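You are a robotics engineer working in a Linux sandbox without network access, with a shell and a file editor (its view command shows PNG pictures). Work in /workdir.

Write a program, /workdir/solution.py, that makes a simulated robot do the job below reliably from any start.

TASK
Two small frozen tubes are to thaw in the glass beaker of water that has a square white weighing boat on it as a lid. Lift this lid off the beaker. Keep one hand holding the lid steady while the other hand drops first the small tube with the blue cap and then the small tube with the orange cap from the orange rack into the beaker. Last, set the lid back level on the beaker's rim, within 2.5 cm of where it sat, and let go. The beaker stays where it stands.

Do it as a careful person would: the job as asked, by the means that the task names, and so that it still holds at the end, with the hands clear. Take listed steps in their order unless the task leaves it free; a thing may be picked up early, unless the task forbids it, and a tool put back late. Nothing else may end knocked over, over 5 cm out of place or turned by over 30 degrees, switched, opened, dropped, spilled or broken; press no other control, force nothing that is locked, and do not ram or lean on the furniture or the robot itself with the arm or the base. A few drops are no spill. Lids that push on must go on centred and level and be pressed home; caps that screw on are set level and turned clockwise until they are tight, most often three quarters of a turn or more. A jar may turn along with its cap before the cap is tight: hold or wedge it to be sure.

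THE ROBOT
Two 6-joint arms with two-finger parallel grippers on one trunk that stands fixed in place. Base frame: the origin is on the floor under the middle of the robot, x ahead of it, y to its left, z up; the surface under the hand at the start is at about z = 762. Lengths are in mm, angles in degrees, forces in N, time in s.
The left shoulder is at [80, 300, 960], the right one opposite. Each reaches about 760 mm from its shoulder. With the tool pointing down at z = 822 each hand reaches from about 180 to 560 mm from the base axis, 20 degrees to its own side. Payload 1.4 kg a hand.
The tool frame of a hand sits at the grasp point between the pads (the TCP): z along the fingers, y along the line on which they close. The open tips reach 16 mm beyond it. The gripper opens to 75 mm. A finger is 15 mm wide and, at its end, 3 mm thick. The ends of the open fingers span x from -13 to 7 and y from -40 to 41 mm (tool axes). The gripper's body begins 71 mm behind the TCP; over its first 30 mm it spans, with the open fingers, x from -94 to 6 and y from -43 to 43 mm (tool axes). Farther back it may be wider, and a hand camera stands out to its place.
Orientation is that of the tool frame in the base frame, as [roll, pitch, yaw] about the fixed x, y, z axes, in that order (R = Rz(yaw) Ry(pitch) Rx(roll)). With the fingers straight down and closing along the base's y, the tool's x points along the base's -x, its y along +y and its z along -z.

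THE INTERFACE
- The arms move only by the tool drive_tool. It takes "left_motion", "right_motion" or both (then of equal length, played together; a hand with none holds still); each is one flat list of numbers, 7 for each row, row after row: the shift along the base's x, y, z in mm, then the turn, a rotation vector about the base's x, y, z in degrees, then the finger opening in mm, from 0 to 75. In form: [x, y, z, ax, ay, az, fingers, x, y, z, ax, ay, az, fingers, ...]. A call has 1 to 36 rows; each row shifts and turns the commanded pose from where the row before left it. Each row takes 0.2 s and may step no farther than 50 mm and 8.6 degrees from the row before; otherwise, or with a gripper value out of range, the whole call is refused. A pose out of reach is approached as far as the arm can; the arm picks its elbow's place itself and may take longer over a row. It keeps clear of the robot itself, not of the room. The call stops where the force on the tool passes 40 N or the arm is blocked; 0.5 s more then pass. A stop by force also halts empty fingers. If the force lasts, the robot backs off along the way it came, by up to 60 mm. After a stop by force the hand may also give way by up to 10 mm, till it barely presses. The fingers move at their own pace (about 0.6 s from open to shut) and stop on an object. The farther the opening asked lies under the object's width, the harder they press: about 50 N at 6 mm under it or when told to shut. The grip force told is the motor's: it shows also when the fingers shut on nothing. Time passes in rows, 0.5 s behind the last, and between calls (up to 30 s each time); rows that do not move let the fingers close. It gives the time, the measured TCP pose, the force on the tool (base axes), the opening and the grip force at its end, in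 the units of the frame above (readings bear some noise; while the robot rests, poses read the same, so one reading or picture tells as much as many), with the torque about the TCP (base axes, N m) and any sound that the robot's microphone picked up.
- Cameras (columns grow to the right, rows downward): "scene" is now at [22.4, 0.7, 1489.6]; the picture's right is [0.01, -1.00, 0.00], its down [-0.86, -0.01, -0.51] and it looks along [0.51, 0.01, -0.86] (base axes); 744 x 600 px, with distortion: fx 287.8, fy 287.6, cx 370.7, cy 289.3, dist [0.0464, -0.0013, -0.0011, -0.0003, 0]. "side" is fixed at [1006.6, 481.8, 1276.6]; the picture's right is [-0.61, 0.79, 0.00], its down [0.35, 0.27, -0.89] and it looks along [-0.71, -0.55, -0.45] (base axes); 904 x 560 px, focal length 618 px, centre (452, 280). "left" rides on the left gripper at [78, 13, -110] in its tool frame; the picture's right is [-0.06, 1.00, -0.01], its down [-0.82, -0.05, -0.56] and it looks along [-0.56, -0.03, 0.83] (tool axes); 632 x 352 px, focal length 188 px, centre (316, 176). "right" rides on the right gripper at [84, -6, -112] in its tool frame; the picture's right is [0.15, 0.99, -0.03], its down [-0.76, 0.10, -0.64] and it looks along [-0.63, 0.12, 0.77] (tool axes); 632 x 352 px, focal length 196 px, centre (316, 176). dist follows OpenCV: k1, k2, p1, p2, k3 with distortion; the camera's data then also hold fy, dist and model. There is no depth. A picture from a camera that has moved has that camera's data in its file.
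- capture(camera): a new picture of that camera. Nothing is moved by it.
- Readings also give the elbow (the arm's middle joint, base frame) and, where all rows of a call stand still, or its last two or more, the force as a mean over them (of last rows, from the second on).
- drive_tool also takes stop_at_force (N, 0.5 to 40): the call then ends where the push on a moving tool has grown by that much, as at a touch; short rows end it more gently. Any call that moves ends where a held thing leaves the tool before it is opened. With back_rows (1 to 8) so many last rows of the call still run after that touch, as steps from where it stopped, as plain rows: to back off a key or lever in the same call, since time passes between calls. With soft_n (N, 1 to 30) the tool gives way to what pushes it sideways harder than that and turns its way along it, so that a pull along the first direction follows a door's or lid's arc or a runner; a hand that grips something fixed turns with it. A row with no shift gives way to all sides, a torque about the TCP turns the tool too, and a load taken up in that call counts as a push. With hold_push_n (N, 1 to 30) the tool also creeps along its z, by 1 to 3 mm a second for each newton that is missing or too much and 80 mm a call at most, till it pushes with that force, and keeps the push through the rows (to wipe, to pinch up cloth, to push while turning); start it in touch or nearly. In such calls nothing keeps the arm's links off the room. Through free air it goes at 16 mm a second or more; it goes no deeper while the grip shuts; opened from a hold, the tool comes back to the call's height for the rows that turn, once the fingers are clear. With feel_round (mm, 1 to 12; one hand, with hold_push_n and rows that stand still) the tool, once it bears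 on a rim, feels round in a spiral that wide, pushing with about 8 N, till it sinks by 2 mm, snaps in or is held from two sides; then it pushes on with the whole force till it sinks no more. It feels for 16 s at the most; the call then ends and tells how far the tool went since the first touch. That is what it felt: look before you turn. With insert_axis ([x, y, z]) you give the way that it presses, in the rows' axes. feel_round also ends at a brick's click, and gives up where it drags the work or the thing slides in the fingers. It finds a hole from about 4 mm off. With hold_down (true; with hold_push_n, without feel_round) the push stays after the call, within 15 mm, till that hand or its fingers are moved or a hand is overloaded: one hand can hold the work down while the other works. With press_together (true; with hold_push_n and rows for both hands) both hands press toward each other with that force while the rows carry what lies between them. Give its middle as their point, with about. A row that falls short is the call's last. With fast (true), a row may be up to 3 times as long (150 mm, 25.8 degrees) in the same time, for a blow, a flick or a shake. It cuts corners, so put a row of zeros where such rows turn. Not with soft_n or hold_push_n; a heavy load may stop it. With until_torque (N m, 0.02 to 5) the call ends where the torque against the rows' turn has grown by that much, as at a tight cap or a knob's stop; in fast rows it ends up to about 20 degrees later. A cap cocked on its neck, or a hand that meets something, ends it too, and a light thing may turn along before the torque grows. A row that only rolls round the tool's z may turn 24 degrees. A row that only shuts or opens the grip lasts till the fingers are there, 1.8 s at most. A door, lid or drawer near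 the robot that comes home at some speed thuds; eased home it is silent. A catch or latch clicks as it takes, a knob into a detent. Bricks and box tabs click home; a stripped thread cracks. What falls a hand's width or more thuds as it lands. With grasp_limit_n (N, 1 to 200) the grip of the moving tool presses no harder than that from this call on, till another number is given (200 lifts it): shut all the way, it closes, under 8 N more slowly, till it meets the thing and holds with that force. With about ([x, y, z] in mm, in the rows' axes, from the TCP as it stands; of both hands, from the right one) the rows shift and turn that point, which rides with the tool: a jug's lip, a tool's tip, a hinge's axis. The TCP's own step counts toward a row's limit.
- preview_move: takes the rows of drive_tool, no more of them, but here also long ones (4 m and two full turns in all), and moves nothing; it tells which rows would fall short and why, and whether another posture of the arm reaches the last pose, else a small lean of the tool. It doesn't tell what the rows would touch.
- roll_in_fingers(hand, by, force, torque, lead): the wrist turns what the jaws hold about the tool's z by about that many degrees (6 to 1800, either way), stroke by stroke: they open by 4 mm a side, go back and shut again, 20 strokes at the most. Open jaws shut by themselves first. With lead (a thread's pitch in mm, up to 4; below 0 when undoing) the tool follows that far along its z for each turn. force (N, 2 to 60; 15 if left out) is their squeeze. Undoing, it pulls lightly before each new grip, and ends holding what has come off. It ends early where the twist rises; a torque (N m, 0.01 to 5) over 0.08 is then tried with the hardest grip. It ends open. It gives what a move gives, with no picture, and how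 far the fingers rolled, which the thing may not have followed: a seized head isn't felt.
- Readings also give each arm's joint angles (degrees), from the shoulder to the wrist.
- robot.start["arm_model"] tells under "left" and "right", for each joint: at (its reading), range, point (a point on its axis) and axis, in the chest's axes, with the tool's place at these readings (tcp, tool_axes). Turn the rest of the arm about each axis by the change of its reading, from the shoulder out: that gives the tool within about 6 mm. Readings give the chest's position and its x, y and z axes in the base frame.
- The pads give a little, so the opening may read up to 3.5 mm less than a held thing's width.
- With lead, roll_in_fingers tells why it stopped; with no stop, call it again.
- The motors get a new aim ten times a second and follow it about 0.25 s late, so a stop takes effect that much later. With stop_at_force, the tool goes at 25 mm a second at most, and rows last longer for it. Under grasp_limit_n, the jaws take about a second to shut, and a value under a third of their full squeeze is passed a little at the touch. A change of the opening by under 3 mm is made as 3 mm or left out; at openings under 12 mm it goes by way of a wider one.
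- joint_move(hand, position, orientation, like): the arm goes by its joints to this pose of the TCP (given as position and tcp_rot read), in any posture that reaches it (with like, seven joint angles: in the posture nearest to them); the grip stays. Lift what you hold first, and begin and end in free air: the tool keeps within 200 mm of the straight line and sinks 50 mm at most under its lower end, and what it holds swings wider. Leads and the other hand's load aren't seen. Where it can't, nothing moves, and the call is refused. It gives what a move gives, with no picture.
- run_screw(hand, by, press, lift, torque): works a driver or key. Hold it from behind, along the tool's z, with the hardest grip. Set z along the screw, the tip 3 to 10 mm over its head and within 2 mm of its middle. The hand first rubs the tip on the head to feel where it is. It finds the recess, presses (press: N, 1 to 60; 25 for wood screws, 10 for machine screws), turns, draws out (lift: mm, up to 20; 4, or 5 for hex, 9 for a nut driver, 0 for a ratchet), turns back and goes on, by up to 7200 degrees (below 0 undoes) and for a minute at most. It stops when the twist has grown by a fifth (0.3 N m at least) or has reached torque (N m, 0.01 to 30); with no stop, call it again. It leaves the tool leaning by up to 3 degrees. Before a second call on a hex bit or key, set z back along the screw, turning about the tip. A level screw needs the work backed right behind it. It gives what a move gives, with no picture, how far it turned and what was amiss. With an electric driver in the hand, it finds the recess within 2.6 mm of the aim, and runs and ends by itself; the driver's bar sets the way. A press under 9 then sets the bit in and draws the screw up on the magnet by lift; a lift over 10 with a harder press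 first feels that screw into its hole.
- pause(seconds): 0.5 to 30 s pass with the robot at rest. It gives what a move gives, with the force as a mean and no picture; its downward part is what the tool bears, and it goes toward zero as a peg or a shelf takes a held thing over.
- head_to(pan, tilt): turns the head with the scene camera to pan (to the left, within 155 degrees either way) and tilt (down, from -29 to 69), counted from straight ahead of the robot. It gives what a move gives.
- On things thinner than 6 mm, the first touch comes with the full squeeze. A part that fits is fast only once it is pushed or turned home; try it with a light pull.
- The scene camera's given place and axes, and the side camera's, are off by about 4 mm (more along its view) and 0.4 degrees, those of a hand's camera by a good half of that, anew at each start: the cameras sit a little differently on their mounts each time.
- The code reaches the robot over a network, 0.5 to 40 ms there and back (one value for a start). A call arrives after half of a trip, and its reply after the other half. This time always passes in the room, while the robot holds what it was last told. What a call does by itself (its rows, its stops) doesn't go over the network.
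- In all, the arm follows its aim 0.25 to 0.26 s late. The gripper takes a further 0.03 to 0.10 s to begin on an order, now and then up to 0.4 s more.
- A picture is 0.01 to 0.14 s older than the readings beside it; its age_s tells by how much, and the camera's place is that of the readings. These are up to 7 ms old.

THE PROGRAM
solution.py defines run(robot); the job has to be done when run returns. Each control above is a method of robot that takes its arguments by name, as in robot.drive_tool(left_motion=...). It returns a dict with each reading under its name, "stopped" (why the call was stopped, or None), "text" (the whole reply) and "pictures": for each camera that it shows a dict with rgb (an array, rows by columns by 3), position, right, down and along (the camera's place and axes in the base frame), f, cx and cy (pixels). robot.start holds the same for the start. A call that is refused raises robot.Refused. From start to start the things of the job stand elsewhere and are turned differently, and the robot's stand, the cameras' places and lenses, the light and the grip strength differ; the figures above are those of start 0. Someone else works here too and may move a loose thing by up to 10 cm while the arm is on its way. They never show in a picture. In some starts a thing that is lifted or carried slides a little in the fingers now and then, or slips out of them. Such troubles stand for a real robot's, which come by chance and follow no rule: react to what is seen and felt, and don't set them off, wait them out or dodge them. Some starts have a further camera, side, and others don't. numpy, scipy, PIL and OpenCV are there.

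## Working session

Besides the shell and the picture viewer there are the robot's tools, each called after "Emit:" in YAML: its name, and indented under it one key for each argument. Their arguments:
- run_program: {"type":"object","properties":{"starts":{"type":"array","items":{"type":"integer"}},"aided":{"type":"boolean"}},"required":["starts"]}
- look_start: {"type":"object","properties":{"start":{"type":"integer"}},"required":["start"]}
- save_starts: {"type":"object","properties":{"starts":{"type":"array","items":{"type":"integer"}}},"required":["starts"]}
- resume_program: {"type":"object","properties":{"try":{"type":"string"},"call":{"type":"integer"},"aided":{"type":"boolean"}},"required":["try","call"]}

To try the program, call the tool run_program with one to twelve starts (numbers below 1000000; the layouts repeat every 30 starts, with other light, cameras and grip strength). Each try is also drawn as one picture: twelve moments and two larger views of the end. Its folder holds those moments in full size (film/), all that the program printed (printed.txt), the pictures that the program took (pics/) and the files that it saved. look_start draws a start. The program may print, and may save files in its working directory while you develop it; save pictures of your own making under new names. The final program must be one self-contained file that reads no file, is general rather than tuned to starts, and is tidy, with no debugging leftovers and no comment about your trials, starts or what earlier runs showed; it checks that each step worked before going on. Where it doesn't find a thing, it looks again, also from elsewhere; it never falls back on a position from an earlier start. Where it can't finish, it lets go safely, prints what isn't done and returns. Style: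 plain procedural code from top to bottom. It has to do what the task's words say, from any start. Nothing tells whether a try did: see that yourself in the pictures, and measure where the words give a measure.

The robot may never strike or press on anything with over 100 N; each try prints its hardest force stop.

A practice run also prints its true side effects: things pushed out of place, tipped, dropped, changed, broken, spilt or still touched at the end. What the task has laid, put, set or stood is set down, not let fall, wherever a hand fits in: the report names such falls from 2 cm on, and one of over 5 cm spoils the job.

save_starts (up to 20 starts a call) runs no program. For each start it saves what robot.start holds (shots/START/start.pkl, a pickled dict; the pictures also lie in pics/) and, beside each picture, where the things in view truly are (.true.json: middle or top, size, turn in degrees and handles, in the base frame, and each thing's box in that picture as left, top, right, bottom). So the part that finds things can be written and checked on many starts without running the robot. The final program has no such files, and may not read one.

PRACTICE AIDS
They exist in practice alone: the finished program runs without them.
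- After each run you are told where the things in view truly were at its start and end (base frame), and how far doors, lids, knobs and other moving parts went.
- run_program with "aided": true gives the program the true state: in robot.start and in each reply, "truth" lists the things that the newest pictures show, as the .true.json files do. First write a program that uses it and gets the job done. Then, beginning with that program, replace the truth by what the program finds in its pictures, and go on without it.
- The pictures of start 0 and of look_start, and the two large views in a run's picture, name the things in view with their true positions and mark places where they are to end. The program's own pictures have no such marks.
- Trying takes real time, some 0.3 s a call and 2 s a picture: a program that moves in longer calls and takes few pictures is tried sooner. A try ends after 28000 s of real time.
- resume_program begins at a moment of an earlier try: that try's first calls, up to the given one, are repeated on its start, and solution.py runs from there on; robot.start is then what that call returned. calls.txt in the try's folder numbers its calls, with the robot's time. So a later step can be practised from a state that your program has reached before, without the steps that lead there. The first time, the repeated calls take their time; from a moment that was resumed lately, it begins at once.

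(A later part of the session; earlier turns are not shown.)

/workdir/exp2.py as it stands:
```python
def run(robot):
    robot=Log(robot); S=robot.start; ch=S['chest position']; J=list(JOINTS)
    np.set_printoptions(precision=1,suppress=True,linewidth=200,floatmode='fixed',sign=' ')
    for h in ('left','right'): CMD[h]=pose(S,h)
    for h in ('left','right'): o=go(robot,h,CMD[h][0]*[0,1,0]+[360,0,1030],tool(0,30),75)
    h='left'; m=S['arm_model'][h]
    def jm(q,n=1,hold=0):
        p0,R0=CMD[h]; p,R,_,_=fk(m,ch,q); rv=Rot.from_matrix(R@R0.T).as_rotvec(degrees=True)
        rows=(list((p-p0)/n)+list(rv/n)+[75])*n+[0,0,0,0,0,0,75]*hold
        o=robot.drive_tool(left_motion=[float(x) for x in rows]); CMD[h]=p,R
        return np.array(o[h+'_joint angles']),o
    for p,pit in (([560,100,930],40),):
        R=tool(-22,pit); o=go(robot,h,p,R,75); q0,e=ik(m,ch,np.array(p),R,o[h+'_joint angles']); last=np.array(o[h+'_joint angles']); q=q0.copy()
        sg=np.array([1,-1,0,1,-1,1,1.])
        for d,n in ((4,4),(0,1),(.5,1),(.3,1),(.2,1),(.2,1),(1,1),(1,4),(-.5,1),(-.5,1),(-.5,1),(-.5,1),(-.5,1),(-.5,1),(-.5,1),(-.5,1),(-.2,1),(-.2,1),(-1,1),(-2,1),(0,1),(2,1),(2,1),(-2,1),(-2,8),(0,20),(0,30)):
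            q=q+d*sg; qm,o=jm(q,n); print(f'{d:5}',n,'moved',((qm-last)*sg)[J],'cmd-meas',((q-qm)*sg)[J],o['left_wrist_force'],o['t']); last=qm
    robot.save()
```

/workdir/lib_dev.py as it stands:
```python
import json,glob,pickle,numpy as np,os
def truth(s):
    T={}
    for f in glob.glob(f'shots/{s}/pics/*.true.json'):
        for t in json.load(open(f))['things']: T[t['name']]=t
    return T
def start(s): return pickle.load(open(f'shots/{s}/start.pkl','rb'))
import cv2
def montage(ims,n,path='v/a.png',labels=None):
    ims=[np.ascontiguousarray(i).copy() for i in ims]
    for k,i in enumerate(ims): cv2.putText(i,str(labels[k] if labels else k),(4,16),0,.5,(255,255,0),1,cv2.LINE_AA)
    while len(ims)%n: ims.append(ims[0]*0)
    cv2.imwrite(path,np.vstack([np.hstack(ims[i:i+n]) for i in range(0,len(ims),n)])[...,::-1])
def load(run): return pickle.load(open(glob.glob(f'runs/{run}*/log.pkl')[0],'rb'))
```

```bash
cd /workdir; mkdir -p src; cat > src/a_geometry.py <<'E'
"""Lift the lid off the beaker, drop the blue and the orange tube in, and put the lid back.

The head camera finds the things roughly. Each hand then measures its own target by fitting the
thing's outline to the pictures of its camera, which also tells how the hand is truly turned.
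Lengths are in mm. A pose is a pair (position, rotation matrix) in the base frame.
"""
import itertools

import cv2
import numpy as np
from scipy import ndimage
from scipy.spatial.transform import Rotation

LID_HAND, TUBE_HAND = "right", "left"
UP = np.array([0.0, 0.0, 1.0])
BENCH_Z = 762.0                      # rough; the cameras measure the true heights
JOINTS = [0, 1, 3, 4, 5, 6]          # the joint readings that move

# The lid's frame is at the middle of its rim, the rack's on its top face, the beaker's at its mouth.
LID_HALF, LID_CORNER, LID_DEPTH, LID_FOOT = 40.0, 11.5, 20.0, 30.0
LID_SLOPE = np.degrees(np.arctan2(LID_HALF - LID_FOOT, LID_DEPTH))
BEAKER_RADIUS, BEAKER_HEIGHT = 34.0, 90.0
WATER_RADIUS, WATER_FOOT, WATER_TOP = 31.5, -86.0, -48.0
RACK_HALF = np.array([76.0, 40.0, 13.0])
RACK_SLOTS = np.array([(x, y, 0.0) for y in (-24, 0, 24) for x in range(-60, 61, 24)])
HOLE_RADIUS, CAP_RADIUS = 6.0, 6.5
CAP_OVER_RACK, CAP_OVER_FOOT = 22.0, 44.0


class Unfinished(Exception):
    """A step of the job could not be done."""


# ---------------------------------------------------------------- geometry

def unit(vector):
    return vector / np.maximum(np.linalg.norm(vector, axis=-1, keepdims=True), 1e-9)


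def flat(vector):
    return np.asarray(vector) * [1.0, 1.0, 0.0]


def turn(degrees):
    """Rotation matrix of a rotation vector."""
    return cv2.Rodrigues(np.radians(np.asarray(degrees, float)))[0]


def turn_of(matrix):
    return Rotation.from_matrix(matrix).as_rotvec(degrees=True)


def yaw(degrees):
    return turn(UP * degrees)


def heading_of(vector):
    return np.degrees(np.arctan2(vector[1], vector[0]))


def tilt_of(matrix):
    return np.degrees(np.arccos(np.clip(matrix[2, 2], -1, 1)))


def placed(pose, points):
    return np.asarray(points, float) @ pose[1].T + pose[0]


def shifted(pose, shift):
    return pose[0] + shift, pose[1]


def circle(count):
    angles = np.arange(count) * 2 * np.pi / count
    return np.stack([np.cos(angles), np.sin(angles), np.zeros(count)], axis=1)


def tool_turn(heading, pitch):
    """Fingers down, then pitched forward along the heading, closing level."""
    return yaw(heading) @ turn([0, -pitch, 0]) @ np.diag([-1.0, 1.0, -1.0])


def gripper_parts(opening):
    """Corner points of the gripper's convex parts, in the tool frame."""
    sections = [(16, -3, 5, 3), (-10, -14, 7, 9), (-45, -40, 7, 19), (-71, -90, 7, 32)]
    parts = [np.array(list(itertools.product((-94, 6), (-50, 50), (-71, -100))), float)]
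    for side in (-1, 1):
        rings = [[(x, side * (opening / 2 + y), z) for x in (back, front) for y in (0, thick)]
                 for z, back, front, thick in sections]
        parts += [np.array(near + far, float) for near, far in zip(rings, rings[1:])]
    return parts


E
cat > src/b_vision.py <<'E'
# ---------------------------------------------------------------- cameras

def make_view(picture):
    """Camera data with the picture balanced so that white things are near (1, 1, 1)."""
    rgb = picture["rgb"].astype(np.float32)
    pixels = rgb[::2, ::2].reshape(-1, 3)
    top = pixels.max(axis=1)
    greys = pixels[(pixels.min(axis=1) > 0.7 * top) & (top > 70) & (top < 245)]
    if len(greys) > 200:
        rgb *= greys.mean() / greys.mean(axis=0)
    rgb /= max(np.percentile(rgb.min(axis=2), 98), 90.0)
    return {"rgb": rgb, "position": np.array(picture["position"], float),
            "axes": np.array([picture["right"], picture["down"], picture["along"]], float),
            "focal": np.array([picture["f"], picture.get("fy", picture["f"])]),
            "centre": np.array([picture["cx"], picture["cy"]]) - 0.5,
            "dist": picture.get("dist"), "hidden": np.zeros(rgb.shape[:2], np.uint8), "tool": None}


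def twisted(view, twist):
    """The view of a hand that is turned by this rotation vector (tool axes) about its TCP."""
    if view["tool"] is None:
        return view
    tcp, axes = view["tool"]
    rotation = turn(axes @ twist)
    return dict(view, position=tcp + rotation @ (view["position"] - tcp),
                axes=view["axes"] @ rotation.T, tool=(tcp, rotation @ axes))


def project(view, points):
    local = (points - view["position"]) @ view["axes"].T
    depth = np.maximum(local[..., 2], 1.0)
    x, y = local[..., 0] / depth, local[..., 1] / depth
    if view["dist"] is not None:
        k1, k2, p1, p2, k3 = view["dist"]
        r2 = np.minimum(x * x + y * y, 2.5)
        gain = 1 + r2 * (k1 + r2 * (k2 + r2 * k3))
        x, y = (x * gain + 2 * p1 * x * y + p2 * (r2 + 2 * x * x),
                y * gain + p1 * (r2 + 2 * y * y) + 2 * p2 * x * y)
    return np.stack([x, y], axis=-1) * view["focal"] + view["centre"]


def sample(image, pixels):
    if image.ndim == 3:
        return np.stack([sample(image[..., k], pixels) for k in range(3)], axis=-1)
    return ndimage.map_coordinates(image, [pixels[..., 1], pixels[..., 0]], order=1, mode="nearest")


def in_sight(view, pixels):
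    return ndimage.map_coordinates(view["hidden"], [pixels[..., 1], pixels[..., 0]], order=0, cval=1) == 0


def hull_mask(view, points):
    mask = np.zeros(view["hidden"].shape, np.uint8)
    pixels = np.round(np.clip(project(view, points), -3000, 3000) * 8).astype(np.int32)
    return cv2.fillConvexPoly(mask, cv2.convexHull(pixels), 1, shift=3)


def plane_grid(centre, radius, step):
    ticks = np.arange(-radius, radius + step / 2, step)
    x, y = np.meshgrid(ticks, ticks)
    return np.stack([x, y, 0 * x], axis=-1) + centre


def whiteness(rgb):
    return np.minimum(rgb.min(axis=-1), 1.15) ** 2


def paleness(rgb):
    return np.minimum(rgb.min(axis=-1), 0.8)


def orangeness(rgb):
    red, green, blue = np.moveaxis(rgb, -1, 0)
    chroma = np.maximum(red - blue, 0)
    hue = (green - blue) / (chroma + 0.02)
    return chroma * np.clip((0.36 - np.abs(hue - 0.42)) / 0.12, 0, 1)


def blueness(rgb):
    return np.maximum(rgb[..., 2] - rgb[..., 0], 0) * (rgb[..., 1] > rgb[..., 0])


# ---------------------------------------------------------------- outlines of the things
# Each gives, in the thing's frame and as seen from eye, points on its edges, the edges' directions
# and the directions from bright to dark. pixel is the size of a pixel at the thing.

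def lid_outline(eye, pixel):
    straight = LID_HALF - LID_CORNER
    arc = circle(16)[1:4]
    side = np.vstack([[(LID_HALF, y, 0) for y in np.linspace(-straight, straight, 13)],
                      arc * LID_CORNER + [straight, straight, 0]])
    facing = np.vstack([[(1, 0, 0)] * 13, arc])
    points = np.vstack([side @ yaw(angle).T for angle in (0, 90, 180, 270)])
    outward = np.vstack([facing @ yaw(angle).T for angle in (0, 90, 180, 270)])
    along = np.cross(UP, outward)
    # Where only a sliver of the outer wall shows, it blurs into the rim's edge.
    wall = (LID_FOOT - LID_HALF) * outward - LID_DEPTH * UP
    shown = (wall * unit(np.cross(along, eye - points))).sum(axis=1) / pixel
    return points + wall * np.where(shown > 0, np.clip(0.4 - 0.1 * shown, 0, 1), 0)[:, None], along, outward


def box_outline(eye, pixel):
    axes, middle = np.eye(3), -RACK_HALF[2] * UP
    edges = []
    for k, a, b in itertools.product(range(3), (-1, 1), (-1, 1)):
        first, second = a * axes[k - 1], b * axes[k - 2]
        if ((eye - middle) @ first > RACK_HALF[k - 1]) != ((eye - middle) @ second > RACK_HALF[k - 2]):
            edges += [(middle + (first + second) * RACK_HALF + t * axes[k], axes[k], first + second)
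                      for t in np.arange(3 - RACK_HALF[k], RACK_HALF[k] - 2, 4)]
    return np.swapaxes(edges, 0, 1)


def rack_outline(eye, pixel):
    holes = [(slot + HOLE_RADIUS * out, np.cross(UP, out), -out) for slot in RACK_SLOTS for out in circle(6)]
    return np.concatenate([box_outline(eye, pixel), np.swapaxes(holes, 0, 1)], axis=1)


def beaker_outline(eye, pixel):
    """The glass hardly shows, so this is the outline of its pale filling."""
    outward = circle(48)
    near = outward @ eye > WATER_RADIUS
    points = WATER_RADIUS * outward + np.outer(np.where(near, WATER_FOOT, WATER_TOP), UP)
    return points, np.cross(UP, outward), outward


LID = {"shade": whiteness, "coarse": lid_outline, "fine": lid_outline, "period": 90, "enough": 0.62}
RACK = {"shade": orangeness, "coarse": box_outline, "fine": rack_outline, "period": 180, "enough": 0.45}
BEAKER = {"shade": paleness, "coarse": beaker_outline, "fine": beaker_outline, "period": 1, "enough": 0.55}


# ---------------------------------------------------------------- finding the things

def outline_in(view, outline, pose):
    eye = (view["position"] - pose[0]) @ pose[1]
    return outline(eye, np.linalg.norm(eye) / view["focal"][0])


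def trace_edges(view, shade, outline, pose, reach):
    """Looks across each visible point of the outline for a step from bright to dark."""
    points, along, outward = outline_in(view, outline, pose)
    pixels = project(view, placed(pose, points))
    normals = unit(project(view, placed(pose, points + 0.5 * along)) - pixels)[:, ::-1] * [1, -1]
    outside = project(view, placed(pose, points + 0.5 * outward)) - pixels
    normals *= np.sign((normals * outside).sum(axis=1))[:, None]
    keep = in_sight(view, pixels + 2 * normals) & in_sight(view, pixels - 2 * normals)
    points, pixels, normals = points[keep], pixels[keep], normals[keep]
    steps = np.arange(-reach - 1, reach + 1.1, 0.5)
    profiles = sample(shade, pixels[:, None] + normals[:, None] * steps[:, None])
    drops, steps = profiles[:, :-4] - profiles[:, 4:], steps[2:-2]
    best = np.clip(np.argmax(drops * (1 - 0.4 * (steps / reach) ** 2), axis=1), 1, len(steps) - 2)
    before, peak, after = (drops[np.arange(len(best)), best + k] for k in (-1, 0, 1))
    offsets = steps[best] + np.clip((before - after) / np.minimum(before - 2 * peak + after, -1e-6) / 4, -0.5, 0.5)
    return points, pixels + normals * offsets[:, None], normals, peak, offsets


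def fit_thing(view, shade, thing, guess, leeway, twist_cov):
    """Fits the thing's pose and the hand's twist to the picture.

    leeway holds how far the guess may be off: x, y, z in mm, then turns about them in degrees.
    """
    prior = np.zeros((9, 9))
    prior[:6, :6] = np.diag(1 / np.square(np.array(leeway, float)))
    prior[6:, 6:] = np.linalg.inv(twist_cov)

    def state(x):
        return twisted(view, x[6:]), (guess[0] + x[:3], turn(x[3:6]) @ guess[1])

    def pixels_of(x, points):
        seen_from, pose = state(x)
        return project(seen_from, placed(pose, points))

    x = np.zeros(9)
    per_mm = view["focal"][0] / np.linalg.norm(view["position"] - guess[0])
    for span in (12, 9, 6, 4, 3, 2, 2, 2):
        reach = max(2.0, round(span * per_mm))
        seen_from, pose = state(x)
        outline = thing["fine" if span < 4 and per_mm > 0.55 else "coarse"]
        points, found, normals, contrast, offsets = trace_edges(seen_from, shade, outline, pose, reach)
        if len(points) < 16:
            return None
        strong = max(np.percentile(contrast, 75), 0.12)
        trust = np.clip(1.5 * contrast / strong, 0, 1) ** 2 * 300 / len(points) / reach ** 2
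        for _ in range(4):
            pixels = pixels_of(x, points)
            misses = ((pixels - found) * normals).sum(axis=1)
            slopes = np.array([((pixels_of(x + d, points) - pixels) * normals).sum(axis=1) / 0.02
                               for d in 0.02 * np.eye(9)])
            weighted = slopes * trust / (1 + (3 * misses / reach) ** 2)
            information = weighted @ slopes.T + prior
            x = x - np.linalg.solve(information, weighted @ misses + prior @ x)
    score = np.mean((np.abs(offsets) < 1.2) & (contrast > 0.25 * strong)) - 0.005 * x @ prior @ x
    return {"pose": state(x)[1], "twist": x[6:], "twist_cov": np.linalg.inv(information)[6:, 6:], "score": score}


def rough_places(view, shade, thing, centre, radius):
    """Upright poses around centre at which the picture is bright inside the outline and dark outside."""
    step, half = 3.0, 45
    grid = plane_grid(centre, radius + 90, step)
    pixels = project(view, grid)
    top_view = sample(shade, pixels) * in_sight(view, pixels)
    angles, scores = np.arange(0, thing["period"], 7.5), []
    for angle in angles:
        pose = centre, yaw(angle)
        rays = placed(pose, outline_in(view, thing["coarse"], pose)[0]) - view["position"]
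        on_plane = view["position"] - centre + rays * (centre[2] - view["position"][2]) / rays[:, 2:]
        corners = cv2.convexHull(np.round(on_plane[:, :2] / step + half).astype(np.int32))
        shape = cv2.fillConvexPoly(np.zeros((2 * half + 1,) * 2, np.float32), corners, 1.0)
        inside = cv2.erode(shape, np.ones((3, 3)))
        around = cv2.dilate(shape, cv2.getStructuringElement(cv2.MORPH_ELLIPSE, (9, 9))) - shape
        scores.append(cv2.filter2D(top_view, -1, inside / inside.sum() - around / around.sum()))
    best = np.max(scores, axis=0) * (np.linalg.norm(grid - centre, axis=2) <= radius)
    places = []
    for _ in range(4):
        cell = np.unravel_index(best.argmax(), best.shape)
        if best[cell] > 0.12:
            places.append((best[cell], (grid[cell], yaw(angles[np.argmax(scores, axis=0)[cell]]))))
        best[np.linalg.norm(grid - grid[cell], axis=2) < 30] = 0
    return places


def search(view, thing, centre, radius, twist_cov, height_leeway=8.0):
    """The best fit of an upright thing within radius of centre, or None."""
    shade = thing["shade"](view["rgb"])
    fits = []
    for contrast, guess in rough_places(view, shade, thing, centre, radius):
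        fit = fit_thing(view, shade, thing, guess, (25, 25, height_leeway, 0.5, 0.5, 15), twist_cov)
        if fit and fit["score"] > thing["enough"]:
            fits.append((fit["score"] + contrast, fit))
    return max(fits, key=lambda entry: entry[0])[1] if fits else None


E
cat src/a_*.py src/b_*.py > sol_v.py
cat > t_scene.py <<'E'
from lib_dev import *
import time
from sol_v import *
np.set_printoptions(precision=1,suppress=True,linewidth=200)
for s in range(20):
    d=start(s); T=truth(s); v=make_view(d['pictures']['scene']); t0=time.time()
    a,b=np.array(T['frozen buffer tube']['centre']),np.array(T['master mix tube']['centre']); u=unit(b-a); rc=a+12*u+24*np.cross(UP,u)+[0,0,2.5]
    out=f'{s:2}'
    for th,z,tp,ty in ((LID,110,np.array(T['weighing boat']['centre'])+[0,0,10],T['weighing boat']['yaw']),(RACK,26,rc,heading_of(u))):
        sh=th['shade'](v['rgb']); c=np.array([560,0,762+z]); rows=[]
        for con,g in rough_places(v,sh,th,c,450):
            f=fit_thing(v,sh,th,g,(25,25,1,.5,.5,15),np.eye(3))
            if f:
                p=f['pose'][0]; p=v['position']+(p-v['position'])*(tp[2]-v['position'][2])/(p[2]-v['position'][2])
                e=p-tp; rows.append(f"{con:.2f}/{f['score']:.2f}"+(f"*{e[:2]} {(heading_of(f['pose'][1][:,0])-ty+45)%90-45:.1f}" if np.linalg.norm(e)<25 else ''))
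        out+=' | '+' '.join(rows)
    print(out,round(time.time()-t0,1))
E
python3 t_scene.py
```

```text
 0 | 0.79/0.98*[-4.3  0.8] 0.1 0.53/0.67 0.47/0.52 0.46/0.42 | 0.43/0.97*[-3.  -0.6] -0.2 0.28/0.39 0.27/0.42 0.26/0.52*[-4.5 24. ] 0.1 0.4
 1 | 0.85/0.95*[-2.7 -4.3] -0.1 0.57/0.47 0.55/0.47 0.44/0.51 | 0.40/0.98*[-0.8 -6.8] 0.4 0.28/0.60 0.25/0.52*[-11.8  13.2] 0.2 0.22/0.40 0.4
 2 | 0.77/0.94*[-1.9  2.9] 0.1 0.52/0.65 0.43/0.55 0.42/0.58 | 0.48/0.95*[-3.   2.5] -0.2 0.31/0.63*[ -7.9 -17.8] -0.2 0.30/0.54 0.26/0.45 0.4
 3 | 0.80/1.00*[3.1 6. ] -0.0 0.50/0.62 0.46/0.64 0.43/0.53 | 0.41/0.96*[3.4 7.3] 0.7 0.29/0.50 0.28/0.55 0.24/0.53 0.4
 4 | 0.68/0.98*[-4.9 -3.7] 0.7 0.48/0.55 0.47/0.54 0.41/0.42 | 0.52/0.93*[-7.4 -4.7] 0.9 0.34/0.52*[ 0.7 21.4] 1.1 0.32/0.59 0.28/0.44 0.4
 5 | 0.85/1.00*[-0.  -3.3] 0.5 0.41/0.39 0.38/0.34 0.37/0.70 | 0.33/0.74*[ 2.6 -2. ] 0.1 0.31/0.24 0.30/0.20 0.24/0.39 0.4
 6 | 0.77/0.94*[ 5.5 -1.1] 0.2 0.47/0.51 0.47/0.53 0.37/0.61 | 0.46/0.90*[ 6.2 -0.7] -0.3 0.29/0.61 0.27/0.82*[ 6.2 -0.6] -0.2 0.24/0.40 0.4
 7 | 0.96/1.00*[ 1.4 -1.2] 0.2 0.56/0.75 0.54/0.73 0.46/0.99*[ 1.4 -1.2] 0.2 | 0.52/0.98*[ 4.9 -0.2] 0.3 0.36/0.67 0.32/0.48 0.32/0.51 0.4
 8 | 0.86/1.00*[ 1.4 -0.5] 0.2 0.43/0.47 0.37/0.98*[ 1.4 -0.4] 0.2 0.35/0.99*[ 1.4 -0.4] 0.2 |  0.3
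 9 | 0.79/0.91*[ 5.2 -3.1] 0.1 0.57/0.61 0.48/0.56 0.47/0.55 | 0.46/0.98*[ 5.2 -4.8] -0.1 0.30/0.68 0.28/0.53*[-1.7 17.9] 0.1 0.26/0.51 0.3
10 | 0.85/0.92*[-5.7 -6.2] 0.2 0.56/0.66 0.49/0.51 0.47/0.53 | 0.50/0.97*[-10.2  -7.3] 1.1 0.34/0.66 0.30/0.57*[-14.3  15.7] 0.9 0.30/0.43 0.3
11 | 0.76/1.00*[-2.1  3. ] 0.6 0.53/0.44 0.49/0.61 0.46/0.65 | 0.48/0.92*[-3.3  3.1] 0.3 0.34/0.52 0.31/0.49 0.25/0.30 0.3
12 | 0.83/0.90*[13.3  6.2] -0.6 0.57/0.64 0.47/0.50 0.46/0.56 | 0.54/0.95*[14.7  7.7] 0.2 0.38/0.56 0.33/0.54*[ 9.6 13.4] 0.2 0.29/0.32 0.3
13 | 0.86/1.00*[-4.4 -5.9] -0.7 0.55/0.70 0.48/0.54 0.48/0.62 | 0.48/0.97*[-5.4 -5.7] 0.4 0.31/0.66*[ -2.1 -24.8] 0.4 0.29/0.56*[-9.2 15.4] 0.4 0.28/0.39 0.4
14 | 0.87/1.00*[ 4.  -7.7] -0.2 0.49/0.64 0.49/0.53 0.42/0.73 | 0.69/0.98*[ 4.4 -7.2] -0.1 0.49/0.64 0.40/0.62*[-8.4  9.5] 0.2 0.36/0.39 0.4
15 | 0.74/1.00*[-8.9  3.2] 0.5 0.45/0.44 0.43/0.42 0.39/0.30 |  0.3
16 | 0.86/0.92*[6.1 0.6] 0.4 0.44/0.50 0.42/0.34 0.37/0.91*[6.1 0.6] 0.4 | 0.49/0.80*[9.9 1.4] 0.3 0.36/0.61 0.29/0.65*[-9.9 -7.2] 0.4 0.26/0.22 0.4
17 | 0.84/1.00*[ 2.4 -0.3] -0.3 0.50/0.59 0.50/0.76 0.48/0.58 | 0.51/0.98*[2.6 0.9] 0.1 0.32/0.52 0.32/0.66*[  0.7 -18.2] 0.3 0.28/0.42 0.4
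18 | 0.94/1.00*[-2.6  5.8] -0.2 0.45/0.59 0.41/0.99*[-2.6  5.8] -0.2 0.38/0.90*[-2.7  5.8] -0.3 | 0.56/0.95*[-3.   8.5] 0.4 0.39/0.55 0.34/0.58 0.29/0.23*[ -7.6 -21.5] 30.3 0.4
19 | 0.79/0.99*[-10.5   9.3] -0.4 0.42/0.56 0.42/0.39 0.36/0.72 |  0.3
```

```bash
cd /workdir; cat > src/c_motion.py <<'E'
# ---------------------------------------------------------------- the arms

def read_pose(reading, hand):
    return (np.array(reading[hand + "_position"], float),
            Rotation.from_euler("xyz", reading[hand + "_tcp_rot"], degrees=True).as_matrix())


def make_arm(start, hand):
    """The arm's model, and what is learnt about it on the way."""
    model, chest = start["arm_model"][hand], np.array(start["chest position"])
    pose = read_pose(start, hand)
    friction = np.array([0.2, 0.75, 0.5, 0.45, 0.3, 0.3])
    picture = start["pictures"][hand]
    return {"name": hand, "at": np.array(model["at"])[JOINTS], "range": np.array(model["range"])[JOINTS],
            "points": np.array(model["point"])[JOINTS] + chest, "axes": unit(np.array(model["axis"])[JOINTS]),
            "tool": (np.array(model["tcp"]) + chest, turn(turn_of(np.array(model["tool_axes"]).T))),
            "camera": ((picture["position"] - pose[0]) @ pose[1],
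                       np.array([picture["right"], picture["down"], picture["along"]]) @ pose[1]),
            "field": np.array([picture["cx"], picture["cy"]]) / picture["f"],
            "aim": pose,                               # the commanded pose
            "lead": np.array([-friction, friction]),   # how far a joint's command must lead, each way
            "opening": 75.0, "squeeze": 200.0,
            "twist": np.zeros(3), "twist_cov": 9.0 * np.eye(3),   # true against read turn of the tool
            "offset": np.zeros(3)}                     # a place by this hand's camera less that by the head's


def forward(arm, joints):
    """The tool's pose, and the joints' places and axes."""
    frame, points, axes = (np.zeros(3), np.eye(3)), [], []
    for point, axis, angle in zip(arm["points"], arm["axes"], joints - arm["at"]):
        points.append(placed(frame, point))
        axes.append(frame[1] @ axis)
        rotation = turn(axis * angle)
        frame = placed(frame, point - rotation @ point), frame[1] @ rotation
    return (placed(frame, arm["tool"][0]), frame[1] @ arm["tool"][1]), np.array(points), np.array(axes)


def solve(arm, pose, joints):
    """Joint angles that come nearest to the pose, and by how much they miss it."""
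    wanted = pose[1] @ turn(-arm["twist"])
    for _ in range(30):
        (position, rotation), points, axes = forward(arm, joints)
        miss = np.r_[pose[0] - position, 200 * np.radians(turn_of(wanted @ rotation.T))]
        if np.linalg.norm(miss) < 0.05:
            break
        slopes = np.hstack([np.cross(axes, position - points), 200 * axes])
        step = np.degrees(np.linalg.solve(slopes @ slopes.T + 25 * np.eye(6), slopes @ miss))
        joints = np.clip(joints + step * min(1, 20 / np.abs(step).max()), *(arm["range"] + [2, -2]).T)
    return joints, np.linalg.norm(miss)


def room_in_joints(arm, pose):
    """Degrees left to the nearest joint limit or to a stretched elbow; below 0 out of reach."""
    joints, miss = solve(arm, pose, np.array([0.0, 35, 80, 25, 90, 0]))
    if miss > 0.5:
        return -1.0
    return min((joints - arm["range"][:, 0] - [0, 0, 15, 0, 0, 0]).min(), (arm["range"][:, 1] - joints).min())


def hand_pose(rig, arm):
    position, rotation = read_pose(rig["reading"], arm["name"])
    return position, rotation @ turn(arm["twist"])


def hand_joints(rig, arm):
    return np.array(rig["reading"][arm["name"] + "_joint angles"])[JOINTS]


def drive(rig, arm, aims):
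    """Commands these poses, one a row. Tells why it was stopped, if it was."""
    rows = []
    for aim in aims:
        shift, spin = aim[0] - arm["aim"][0], turn_of(aim[1] @ arm["aim"][1].T)
        count = int(max(np.linalg.norm(shift) / 48, np.linalg.norm(spin) / 8.3)) + 1
        rows += [[*shift / count, *spin / count, arm["opening"]]] * count
        arm["aim"] = aim
    for first in range(0, len(rows), 36):
        motion = {arm["name"] + "_motion": np.ravel(rows[first:first + 36]).tolist()}
        rig["reading"] = rig["robot"].drive_tool(grasp_limit_n=arm["squeeze"], **motion)
        if rig["reading"]["stopped"]:
            arm["aim"] = read_pose(rig["reading"], arm["name"])
            return rig["reading"]["stopped"]
    return None


def move(rig, arm, poses, step=25.0):
    """Goes straight from pose to pose by step a row, leading each joint by its friction."""
    corners = [hand_pose(rig, arm)] + list(poses)
    legs = [(b[0] - a[0], turn_of(b[1] @ a[1].T)) for a, b in zip(corners, corners[1:])]
    marks = np.cumsum([0] + [max(np.linalg.norm(shift), 5 * np.linalg.norm(spin), 0.01) for shift, spin in legs])
    count = int(marks[-1] / step) + 3
    pace = np.minimum(np.minimum(np.arange(count) + 1, count - np.arange(count)), 3)
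    joints, push, aims = hand_joints(rig, arm), np.zeros(6), []
    middle, half = arm["lead"].mean(axis=0), (arm["lead"][1] - arm["lead"][0]) / 2
    for along in np.interp(np.cumsum(pace) / pace.sum() * marks[-1], marks, np.arange(len(marks))):
        k = min(int(along), len(legs) - 1)
        pose = corners[k][0] + (along - k) * legs[k][0], turn((along - k) * legs[k][1]) @ corners[k][1]
        following = solve(arm, pose, joints)[0]
        push, joints = np.clip(push + (following - joints) / 0.25, -1, 1), following
        aims.append(forward(arm, joints + middle + push * half)[0])
    stopped = drive(rig, arm, aims + aims[-1:] + [forward(arm, joints + middle)[0]])
    if not stopped:
        short = np.clip(joints - hand_joints(rig, arm), -1, 1)
        arm["lead"] = np.clip(arm["lead"] + 0.4 * short * [push < -0.99, push > 0.99], [[-2.5], [0]], [[0], [2.5]])
    return stopped


def settle(rig, arm, pose, within=2.0, step=8.0):
    """Goes to the pose and corrects until the readings agree with it."""
    for _ in range(6):
        stopped = move(rig, arm, [pose], step)
        if stopped or np.linalg.norm(hand_pose(rig, arm)[0] - pose[0]) < within:
            return stopped
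        within += 0.3
    return None


def set_fingers(rig, arm, opening, squeeze=200.0):
    arm["opening"], arm["squeeze"] = opening, squeeze
    drive(rig, arm, [arm["aim"]] * 3)


def finger_gap(rig, arm):
    return rig["reading"][arm["name"] + "_width"]


E
cat > src/d_job.py <<'E'
# ---------------------------------------------------------------- looking

def head_view(rig):
    return make_view(rig["robot"].capture(camera="scene")["pictures"]["scene"])


def hand_view(rig, arm):
    view = make_view(rig["robot"].capture(camera=arm["name"])["pictures"][arm["name"]])
    view["tool"] = read_pose(rig["reading"], arm["name"])
    for part in gripper_parts(finger_gap(rig, arm)):
        view["hidden"] |= hull_mask(view, placed(view["tool"], part))
    view["hidden"] = cv2.dilate(view["hidden"], np.ones((5, 5)))
    return twisted(view, arm["twist"])


def measure(rig, arm, thing, expected, radius):
    """Measures a standing thing with the hand's camera. Gives its pose, or None, and the view."""
    view = hand_view(rig, arm)
    twist_cov = arm["twist_cov"] + 0.1 * np.eye(3)
    if radius:
        fit = search(view, thing, expected[0], radius, twist_cov)
    else:
        fit = fit_thing(view, thing["shade"](view["rgb"]), thing, expected, (2.5, 2.5, 2.5, 0.5, 0.5, 1), twist_cov)
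    if not fit or fit["score"] < thing["enough"]:
        return None, view
    arm["twist"], arm["twist_cov"] = arm["twist"] + fit["twist"], fit["twist_cov"]
    turned = heading_of((fit["pose"][1] @ expected[1].T)[:, 0])
    turned = (turned + thing["period"] / 2) % thing["period"] - thing["period"] / 2
    return (fit["pose"][0], yaw(turned) @ expected[1]), twisted(view, fit["twist"])


def survey(rig, thing, height):
    for pan, tilt in ((0, 54), (20, 50), (-20, 50)):
        if rig["head"] != (pan, tilt):
            rig["reading"], rig["head"] = rig["robot"].head_to(pan=pan, tilt=tilt), (pan, tilt)
        rig["overview"] = head_view(rig)
        fit = search(rig["overview"], thing, np.array([540, 0, BENCH_Z + height]), 480, np.eye(3), 0.1)
        if fit:
            return fit["pose"][0], yaw(heading_of(fit["pose"][1][:, 0]))
    return None


def tube_points(cap, axis, low, high, radius):
    ring = circle(12) @ np.linalg.svd(axis[None])[2][[1, 2, 0]] * radius
    return np.vstack([cap + ring + axis * low, cap + ring + axis * high])


def read_rack(view, rack):
    """The caps that stand in the rack, as (place, colour)."""
    caps, covered = [], view["hidden"].copy()
    for cap in sorted(placed(rack, RACK_SLOTS + CAP_OVER_RACK * UP), key=lambda p: np.linalg.norm(p - view["position"])):
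        top = hull_mask(view, tube_points(cap, UP, -4.5, 4.5, CAP_RADIUS))
        body = view["rgb"][hull_mask(view, tube_points(cap, UP, -19, -6, 4.0)) > (covered | top)]
        core = view["rgb"][hull_mask(view, tube_points(cap, UP, -3, 3, 4.5)) > covered]
        if len(body) > 3 and len(core) > 3 and np.mean(body.min(axis=1) > 0.55 * body.max(axis=1)) > 0.6:
            caps.append((cap, np.median(core, axis=0)))
            covered |= hull_mask(view, tube_points(cap, UP, -CAP_OVER_RACK, 5.5, CAP_RADIUS + 1))
    return caps


# ---------------------------------------------------------------- planning

def hand_points(arm, opening):
    """Points on the hand's surface, in the tool frame."""
    parts = gripper_parts(opening)
    between = [part[:4] * share + part[4:] * (1 - share) for part in parts for share in (0.25, 0.5, 0.75)]
    camera = arm["camera"][0] + np.array(list(itertools.product((-14, 14), repeat=3)))
    wrist = [circle(8) * radius + [x, 0, z] for x, z, radius in ((-44, -135, 35), (-65, -180, 55), (-50, -240, 50))]
    return np.vstack(parts + between + [camera] + wrist)


def clearance(points, beaker, rack, lid_on):
    """The least distance of these points from the bench, the beaker and the filled rack."""
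    out, up = np.linalg.norm(flat(points - beaker), axis=1), points[:, 2] - beaker[2]
    if lid_on:
        gaps = np.hypot(np.maximum(out - 52, 0), np.maximum(up - LID_DEPTH, 0))
    else:
        gaps = np.hypot(out - BEAKER_RADIUS + 1, np.maximum(up, 0))
    least = min(gaps.min(), up.min() + BEAKER_HEIGHT)
    if rack is not None:
        beyond = np.abs((points - rack[0]) @ rack[1]) - [RACK_HALF[0], RACK_HALF[1], CAP_OVER_RACK + 5]
        least = min(least, np.linalg.norm(np.maximum(beyond, 0), axis=1).min())
    return least


def outward_from(arm, place):
    return unit(flat(place - arm["points"][0]))


def reach_pose(arm, place, least_pitch):
    """The tool at this place, pitched no farther forward than the reach demands."""
    poses = [(place, tool_turn(heading_of(outward_from(arm, place)), pitch)) for pitch in np.arange(least_pitch, 90, 2.5)]
    return next((pose for pose in poses if room_in_joints(arm, pose) > 10), poses[-1])


def viewing_pose(arm, target, depth, height):
    """A pose this high over the target from which the hand's camera sees it down to this depth."""
    outward = outward_from(arm, target)
    for back in range(40, 260, 15):
        pose = reach_pose(arm, target - back * outward + height * UP, 15)
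        local = arm["camera"][1] @ ((target - 45 * outward - depth * UP - pose[0]) @ pose[1] - arm["camera"][0])
        if np.all(np.abs(local[:2]) < 0.72 * arm["field"] * local[2]):
            break
    return pose


def park(rig, arm):
    """Draws the hand up and back, out of the head camera's and the other hand's way."""
    heading = np.copysign(12, arm["points"][0][1])
    goal = flat(arm["points"][0]) + yaw(heading) @ [240, 0, BENCH_Z + 250], tool_turn(heading, 15)
    travel(rig, arm, goal)


def travel(rig, arm, goal):
    now = hand_pose(rig, arm)
    rise = np.clip(min(goal[0][2], BENCH_Z + 170) - now[0][2], 0, None)
    return move(rig, arm, [shifted(now, rise * (UP - 0.3 * outward_from(arm, now[0]))), goal])


def plan_lid_grasp(arm, lid):
    """The pose that pinches the middle of one sloping wall, and the way down that wall."""
    lean, options = np.radians(LID_SLOPE + 1), []
    for quarter, side, pitch in itertools.product(range(4), (1, -1), range(0, 71, 7)):
        outward = lid[1] @ yaw(90 * quarter)[:, 0]
        along, down = side * np.cross(lid[1][:, 2], outward), -np.sin(lean) * outward - np.cos(lean) * lid[1][:, 2]
        if along @ outward_from(arm, lid[0]) < -0.3:
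            continue
        sin, cos = np.sin(np.radians(pitch)), np.cos(np.radians(pitch))
        x, z = sin * down - cos * along, cos * down + sin * along
        place = lid[0] + (LID_HALF - 1.5) * outward + (14 - 5 * sin - 16 * cos) * down - 6 * sin * along
        pose = place, np.column_stack([x, np.cross(z, x), z])
        room = min(room_in_joints(arm, pose), room_in_joints(arm, shifted(pose, -35 * down)))
        if room > 3:
            cost = 2 * max(20 - room, 0) + abs(pitch - 7) + 15 * outward[1] - 15 * along @ outward_from(arm, lid[0])
            options.append((cost, pose, down))
    return min(options, key=lambda option: option[0])[1:] if options else None


def relative(frame, pose):
    return (pose[0] - frame[0]) @ frame[1], frame[1].T @ pose[1]


def composed(frame, pose):
    return placed(frame, pose[0]), frame[1] @ pose[1]


def close_in(rig, arm, thing, pose, grasp, way):
    """Steers the open hand along way to the grasp, keeping the thing in sight."""
    grasp, way = relative(pose, grasp), way @ pose[1]
    for back, within in ((45, 6), (22, 4), (0, 2.0)):
        if settle(rig, arm, composed(pose, shifted(grasp, -back * way)), within, 20 if back > 30 else 7):
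            return None
        seen, _ = measure(rig, arm, thing, pose, 0)
        pose = seen or pose
    if np.linalg.norm(hand_pose(rig, arm)[0] - composed(pose, grasp)[0]) > 2.5:
        settle(rig, arm, composed(pose, grasp))
    return pose


def plan_tube_grasp(arm, cap, least_pitch):
    rotation = reach_pose(arm, cap + 40 * UP, least_pitch)[1]
    return cap - rotation @ [-1, 0, 5], rotation


def plan_drop(arm, beaker, rack, tube):
    heading = heading_of(outward_from(arm, beaker))
    for pitch in np.arange(25, 92, 2.5):
        rotation = tool_turn(heading, pitch)
        if (rotation @ tube[1])[:, 2] @ outward_from(arm, beaker) > 0.05:
            continue
        place = beaker - flat(rotation @ placed(tube, -20 * UP))
        for height in range(-10, 60, 2):
            pose = place + height * UP, rotation
            if clearance(placed(pose, hand_points(arm, 20)), beaker, rack, False) > 10:
                break
        if min(room_in_joints(arm, pose), room_in_joints(arm, (place + 70 * UP, rotation))) > 4:
            break
    return pose


def run(robot):
    rig = {"robot": robot, "reading": robot.start, "head": None}
    holder, dropper = make_arm(robot.start, LID_HAND), make_arm(robot.start, TUBE_HAND)
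    park(rig, holder)
    park(rig, dropper)
    lid0 = survey(rig, LID, BEAKER_HEIGHT + LID_DEPTH)
    rack0 = survey(rig, RACK, 2 * RACK_HALF[2])
    travel(rig, holder, viewing_pose(holder, lid0[0], 0, 65))
    lid, _ = measure(rig, holder, LID, lid0, 60)
    grasp, down = plan_lid_grasp(holder, lid)
    holder["opening"] = 36.0
    lid = close_in(rig, holder, LID, lid, grasp, down)
    rig["robot"].capture(camera="side")
    set_fingers(rig, holder, 0.0, 15.0)
    taken = hand_pose(rig, holder)
    hand_view(rig, holder)
    rig["robot"].capture(camera="side")
    move(rig, holder, [shifted(taken, 30 * UP)], 8)
    hand_view(rig, holder)
    rig["robot"].capture(camera="side")
    swing = yaw(-np.degrees(170 / np.linalg.norm(flat(taken[0] - holder["points"][0]))))
    move(rig, holder, [(holder["points"][0] + swing @ (taken[0] + 30 * UP - holder["points"][0]), swing @ taken[1])], 15)
    head_view(rig)
    for colour in (blueness, orangeness):
        travel(rig, dropper, viewing_pose(dropper, rack0[0] + dropper["offset"], 26, 100))
        rack, view = measure(rig, dropper, RACK, shifted(rack0, dropper["offset"]), 60)
        dropper["offset"] = rack[0] - rack0[0]
        caps = read_rack(view, rack)
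        cap = max(caps, key=lambda entry: colour(entry[1]))[0]
        dropper["opening"] = 36.0
        now = close_in(rig, dropper, RACK, rack, plan_tube_grasp(dropper, cap, 35), unit(0.4 * outward_from(dropper, cap) - UP))
        cap = placed(now, (cap - rack[0]) @ rack[1])
        set_fingers(rig, dropper, 0.0, 15.0)
        at = hand_pose(rig, dropper)
        tube = relative(at, (cap, np.eye(3)))
        hand_view(rig, dropper)
        move(rig, dropper, [shifted(at, 35 * UP), shifted(at, 75 * UP - 15 * outward_from(dropper, cap))], 8)
        hand_view(rig, dropper)
        beaker = lid0[0] - LID_DEPTH * UP + dropper["offset"]
        travel(rig, dropper, viewing_pose(dropper, beaker, 90, 75))
        seen, _ = measure(rig, dropper, BEAKER, (beaker, np.eye(3)), 30)
        drop = plan_drop(dropper, beaker, rack, tube)
        over = np.r_[drop[0][:2], beaker[2] + 70], drop[1]
        settle(rig, dropper, over, 5, 20)
        settle(rig, dropper, drop, 4)
        hand_view(rig, dropper)
        rig["robot"].capture(camera="side")
        set_fingers(rig, dropper, 22.0)
        move(rig, dropper, [over, viewing_pose(dropper, beaker, 90, 75)], 15)
        set_fingers(rig, dropper, 75.0)
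        hand_view(rig, dropper)
    park(rig, dropper)
    head_view(rig)
    settle(rig, holder, shifted(taken, 30 * UP), 4, 15)
    hand_view(rig, holder)
    settle(rig, holder, taken)
    hand_view(rig, holder)
    set_fingers(rig, holder, 36.0)
    move(rig, holder, [shifted(taken, -45 * down)], 8)
    measure(rig, holder, LID, lid, 30)
    park(rig, holder)
E
cat > src/z_dev.py <<'E'


import pickle as _pickle, traceback as _tb
np.set_printoptions(precision=1,suppress=True,linewidth=220)
class _Log:
    def __init__(s,r): s.r=r; s.start=r.start; s.Refused=r.Refused; s.L=[('start',{},r.start)]
    def __getattr__(s,n):
        def f(**k):
            if k.get('camera')=='side' and 'side' not in s.start['pictures']: return None
            o=getattr(s.r,n)(**k); s.L.append((n,k,o))
            odd=[l for l in o['text'].split('\n') if not l.startswith(('t:','left_','right_','chest','head pan','taken','left joints','right joints'))]
            if odd or o.get('stopped'): _say('  !!',o.get('stopped'),odd,[k for k in o if 'sound' in k or 'heard' in k])
            return o
        return f
_G={}
def _say(*a):
    print(f"[{len(_G['r'].L)-1}]",*a,file=_G['f'],flush=True)
def _wrap(name,after):
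    fn=globals().get(name)
    if fn is None: return
    def w(*a,**k):
        r=fn(*a,**k); after(r,*a,**k); return r
    globals()[name]=w
def _tn(t): return [k for k,v in globals().items() if v is t and k.isupper()][:1]
def _a_move(r,rig,arm,poses,*a,**k):
    n=arm['name']; _say('move',n,rig['reading']['t'],'to',poses[-1][0],'err',hand_pose(rig,arm)[0]-poses[-1][0],'q',hand_joints(rig,arm),'w',finger_gap(rig,arm),'F',rig['reading'][n+'_wrist_force'],r or '')
def _a_fit(r,view,shade,thing,guess,*a,**k):
    if r:
        v=twisted(view,r['twist']); r['uv']=project(v,placed(r['pose'],outline_in(v,thing['fine'],r['pose'])[0]))
        _G['fits'].append((len(_G['r'].L)-1,_tn(thing),r['score'],r['uv'],r['pose']))
        if view['tool'] is not None: _say('   fit',_tn(thing),round(r['score'],2),r['pose'][0],'d',r['pose'][0]-guess[0],'rot',turn_of(r['pose'][1]@guess[1].T),'tw',r['twist'])
_wrap('move',_a_move); _wrap('fit_thing',_a_fit)
_wrap('measure',lambda r,rig,arm,thing,*a,**k:_say('measure',arm['name'],_tn(thing),r[0] and (r[0][0],round(heading_of(r[0][1][:,0]),1)),'twist',arm['twist']))
_wrap('survey',lambda r,rig,thing,*a,**k:_say('survey',_tn(thing),r and (r[0],round(heading_of(r[1][:,0]),1))))
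_wrap('set_fingers',lambda r,rig,arm,*a,**k:_say('fingers',arm['name'],a,finger_gap(rig,arm),rig['reading'][arm['name']+'_gripper_force']))
_wrap('read_rack',lambda r,view,rack,*a:_say('caps',[(np.round((c-rack[0])@rack[1])[:2].astype(int).tolist(),np.round(k*100).astype(int).tolist()) for c,k in r]))
_run=run
def run(robot):
    _G.update(r=_Log(robot),f=open('dev.txt','w'),fits=[])
    try: _run(_G['r'])
    except Exception: _say(_tb.format_exc()); print(_tb.format_exc()[-400:])
    _pickle.dump(_G['r'].L,open('log.pkl','wb')); _pickle.dump(_G['fits'],open('fits.pkl','wb'))
E
cat > build.sh <<'E'
#!/bin/bash
cd /workdir
cat src/[a-y]_*.py > clean.py
if [ "$1" = final ]; then cp clean.py solution.py; else cat clean.py src/z_dev.py $2 > solution.py; fi
python3 -c "import ast;ast.parse(open('solution.py').read())"
E
chmod +x build.sh; ./build.sh; python3 -c "
from lib_dev import *
from clean import *
import time
np.set_printoptions(precision=0,suppress=True,linewidth=200)
for s in range(20):
    d=start(s);T=truth(s); a=make_arm(d,'right'); t=T['weighing boat']; lid=np.array(t['centre'])+[0,0,10],yaw(t['yaw']); t0=time.time()
    g=plan_lid_grasp(a,lid); v=viewing_pose(a,lid[0],0,65)
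    l=make_arm(d,'left'); b=lid[0]-20*UP; dr=plan_drop(l,b,None,(np.array([-1,0,5.]),tool_turn(0,35).T)); vb=viewing_pose(l,b,90,75)
    print(s,g and (solve(a,g[0],a['at'])[0],round(np.degrees(np.arccos(min(1,g[0][1][:,2]@g[1]))))),v[0]-lid[0],round(180-tilt_of(v[1])),'drop',dr[0]-b,round(180-tilt_of(dr[1])),vb[0]-b,round(180-tilt_of(vb[1])),round(time.time()-t0,1))
"
```

```text
0 (array([-4., 28., 99., 31., 72., 39.]), 7) [-39.  -7.  65.] 15 drop [-8.  9. 10.] 55 [-56.  64.  75.] 38 0.5
1 (array([15., 32., 95., 25., 86., 69.]), 7) [-37. -15.  65.] 15 drop [-5.  4.  6.] 42 [-54.  44.  75.] 28 0.5
2 (array([  8.,  20., 111.,  22.,  79.,  56.]), 7) [-38. -14.  65.] 15 drop [-3.  3.  4.] 38 [-59.  61.  75.] 22 0.3
3 (array([ 6., 53., 56., 45., 68., 18.]), 21) [-38. -12.  65.] 22 drop [-9.  7. 10.] 55 [-66.  53.  75.] 38 0.5
4 (array([  8.,  22., 108.,  22.,  84.,  66.]), 7) [-38. -12.  65.] 15 drop [-5.  5.  8.] 45 [-71.  71.  75.] 28 0.4
5 (array([33., 46., 72., 34., 86., 69.]), 7) [-31. -26.  65.] 28 drop [-2.  1.  0.] 32 [-36.  18.  75.] 15 0.4
6 (array([ 4., 50., 63., 39., 62.,  5.]), 28) [-38. -12.  65.] 17 drop [-8.  7. 10.] 52 [-65.  55.  75.] 35 0.6
7 (array([  3.,  19., 114.,  23.,  74.,  46.]), 7) [-38. -12.  65.] 15 drop [-4.  4.  4.] 40 [-36.  42.  75.] 30 0.3
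8 (array([21., 64., 42., 30., 93., 45.]), 35) [-36. -17.  65.] 45 drop [-9.  5. 10.] 52 [-76.  38.  75.] 35 0.6
9 (array([ 2., 55., 53., 61., 61., -3.]), 14) [-39. -11.  65.] 15 drop [-6.  6.  8.] 48 [-50.  49.  75.] 35 0.6
10 (array([ -2.,  44.,  69.,  61.,  60., -14.]), 14) [-39.  -9.  65.] 15 drop [-6.  7.  8.] 48 [-55.  65.  75.] 30 0.6
11 (array([ 5., 35., 87., 37., 71., 39.]), 7) [-38. -12.  65.] 15 drop [-6.  5.  8.] 45 [-51.  48.  75.] 32 0.4
12 (array([11., 49., 63., 50., 64., 10.]), 14) [-36. -16.  65.] 15 drop [-3.  2.  2.] 35 [-54.  45.  75.] 22 0.4
13 (array([ 6., 46., 67., 60., 63.,  3.]), 7) [-37. -14.  65.] 15 drop [-3.  3.  4.] 38 [-39.  39.  75.] 28 0.4
14 (array([ 5., 57., 51., 43., 65., 12.]), 28) [-38. -11.  65.] 25 drop [-10.   8.  12.] 57 [-91.  71.  75.] 35 0.8
15 (array([ 22.,  29., 100.,  22.,  88.,  72.]), 7) [-35. -19.  65.] 15 drop [-2.  2.  0.] 32 [-55.  43.  75.] 15 0.4
16 (array([23., 29., 99., 26., 79., 57.]), 7) [-33. -22.  65.] 15 drop [-2.  2.  0.] 32 [-43.  34.  75.] 15 0.2
17 (array([  4.,  21., 110.,  25.,  74.,  44.]), 7) [-38. -13.  65.] 15 drop [-4.  4.  4.] 40 [-47.  52.  75.] 25 0.3
18 (array([ 1., 62., 39., 57., 72., 40.]), 7) [-39.  -8.  65.] 28 drop [-13.  11.  14.] 70 [-100.   83.   75.] 40 0.9
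19 (array([ 5., 59., 49., 43., 72., 26.]), 21) [-39. -11.  65.] 28 drop [-11.   9.  12.] 62 [-79.  61.  75.] 40 0.7
```

Emit:
run_program:
  starts: [9]
  aided: true

```text
start 9: the program ran to its end; ended at 116 s after 78 calls; force stops 0; side effects: none; picture: runs/004_start9/film.png
truly, at the start (base frame, mm): weighing boat middle [537.0, -168.0, 857.0], turned 11.0 degrees; frozen buffer tube middle [512.0, 178.0, 780.0], turned 97.0 degrees; salt beaker middle [537.0, -168.0, 802.0], turned 11.0 degrees; master mix tube middle [526.0, 132.0, 780.0], turned -138.0 degrees; water blank tube cap middle [498.0, 224.0, 805.0], turned -98.0 degrees; cell suspension tube cap middle [508.0, 363.0, 805.0], turned -68.0 degrees; water blank tube middle [498.0, 224.0, 780.0], turned -98.0 degrees; cell suspension tube middle [508.0, 363.0, 780.0], turned -68.0 degrees; library tube cap middle [501.0, 410.0, 805.0], turned -62.0 degrees; primer tube cap middle [544.0, 237.0, 805.0], turned -84.0 degrees; frozen buffer tube cap middle [512.0, 178.0, 805.0], turned 97.0 degrees; library tube middle [501.0, 410.0, 780.0], turned -62.0 degrees; digest tube cap middle [556.0, 370.0, 805.0], turned -104.0 degrees; primer tube middle [544.0, 237.0, 780.0], turned -84.0 degrees; sample rack middle [526.0, 402.0, 770.0], turned -81.0 degrees; dna tube cap middle [493.0, 458.0, 805.0], turned -106.0 degrees
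truly, at the end (base frame, mm): weighing boat middle [535.0, -166.0, 857.0], turned 11.0 degrees; salt beaker middle [535.0, -168.0, 802.0], turned 13.0 degrees; master mix tube middle [530.0, -178.0, 772.0], turned -144.0 degrees; cell suspension tube cap middle [508.0, 363.0, 805.0], turned -68.0 degrees; library tube cap middle [501.0, 410.0, 805.0], turned -62.0 degrees; dna tube cap middle [493.0, 458.0, 805.0], turned -106.0 degrees; water blank tube cap middle [497.0, 224.0, 805.0], turned -99.0 degrees; cell suspension tube middle [508.0, 363.0, 780.0], turned -68.0 degrees; library tube middle [501.0, 410.0, 780.0], turned -62.0 degrees; dna tube middle [493.0, 458.0, 780.0], turned -106.0 degrees; digest tube cap middle [556.0, 370.0, 805.0], turned -104.0 degrees; water blank tube middle [497.0, 224.0, 780.0], turned -99.0 degrees; fresh tube cap middle [548.0, 418.0, 805.0], turned -98.0 degrees; sample rack middle [526.0, 402.0, 770.0], turned -81.0 degrees; bead tube cap middle [541.0, 465.0, 805.0], turned -92.0 degrees; primer tube cap middle [543.0, 237.0, 805.0], turned -85.0 degrees
truly, parts that move: small tip box lid turns from 0 (shut) to 115 (open) degrees: -0 at the start, -0 to -0 on the way, -0 at the end; medium tip box lid turns from 0 (shut) to 115 (open) degrees: 105.1 at the start, 105.1 to 105.1 on the way, 105.1 at the end; large tip box lid turns from 0 (shut) to 115 (open) degrees: 105.2 at the start, 105.2 to 105.2 on the way, 105.2 at the end
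```

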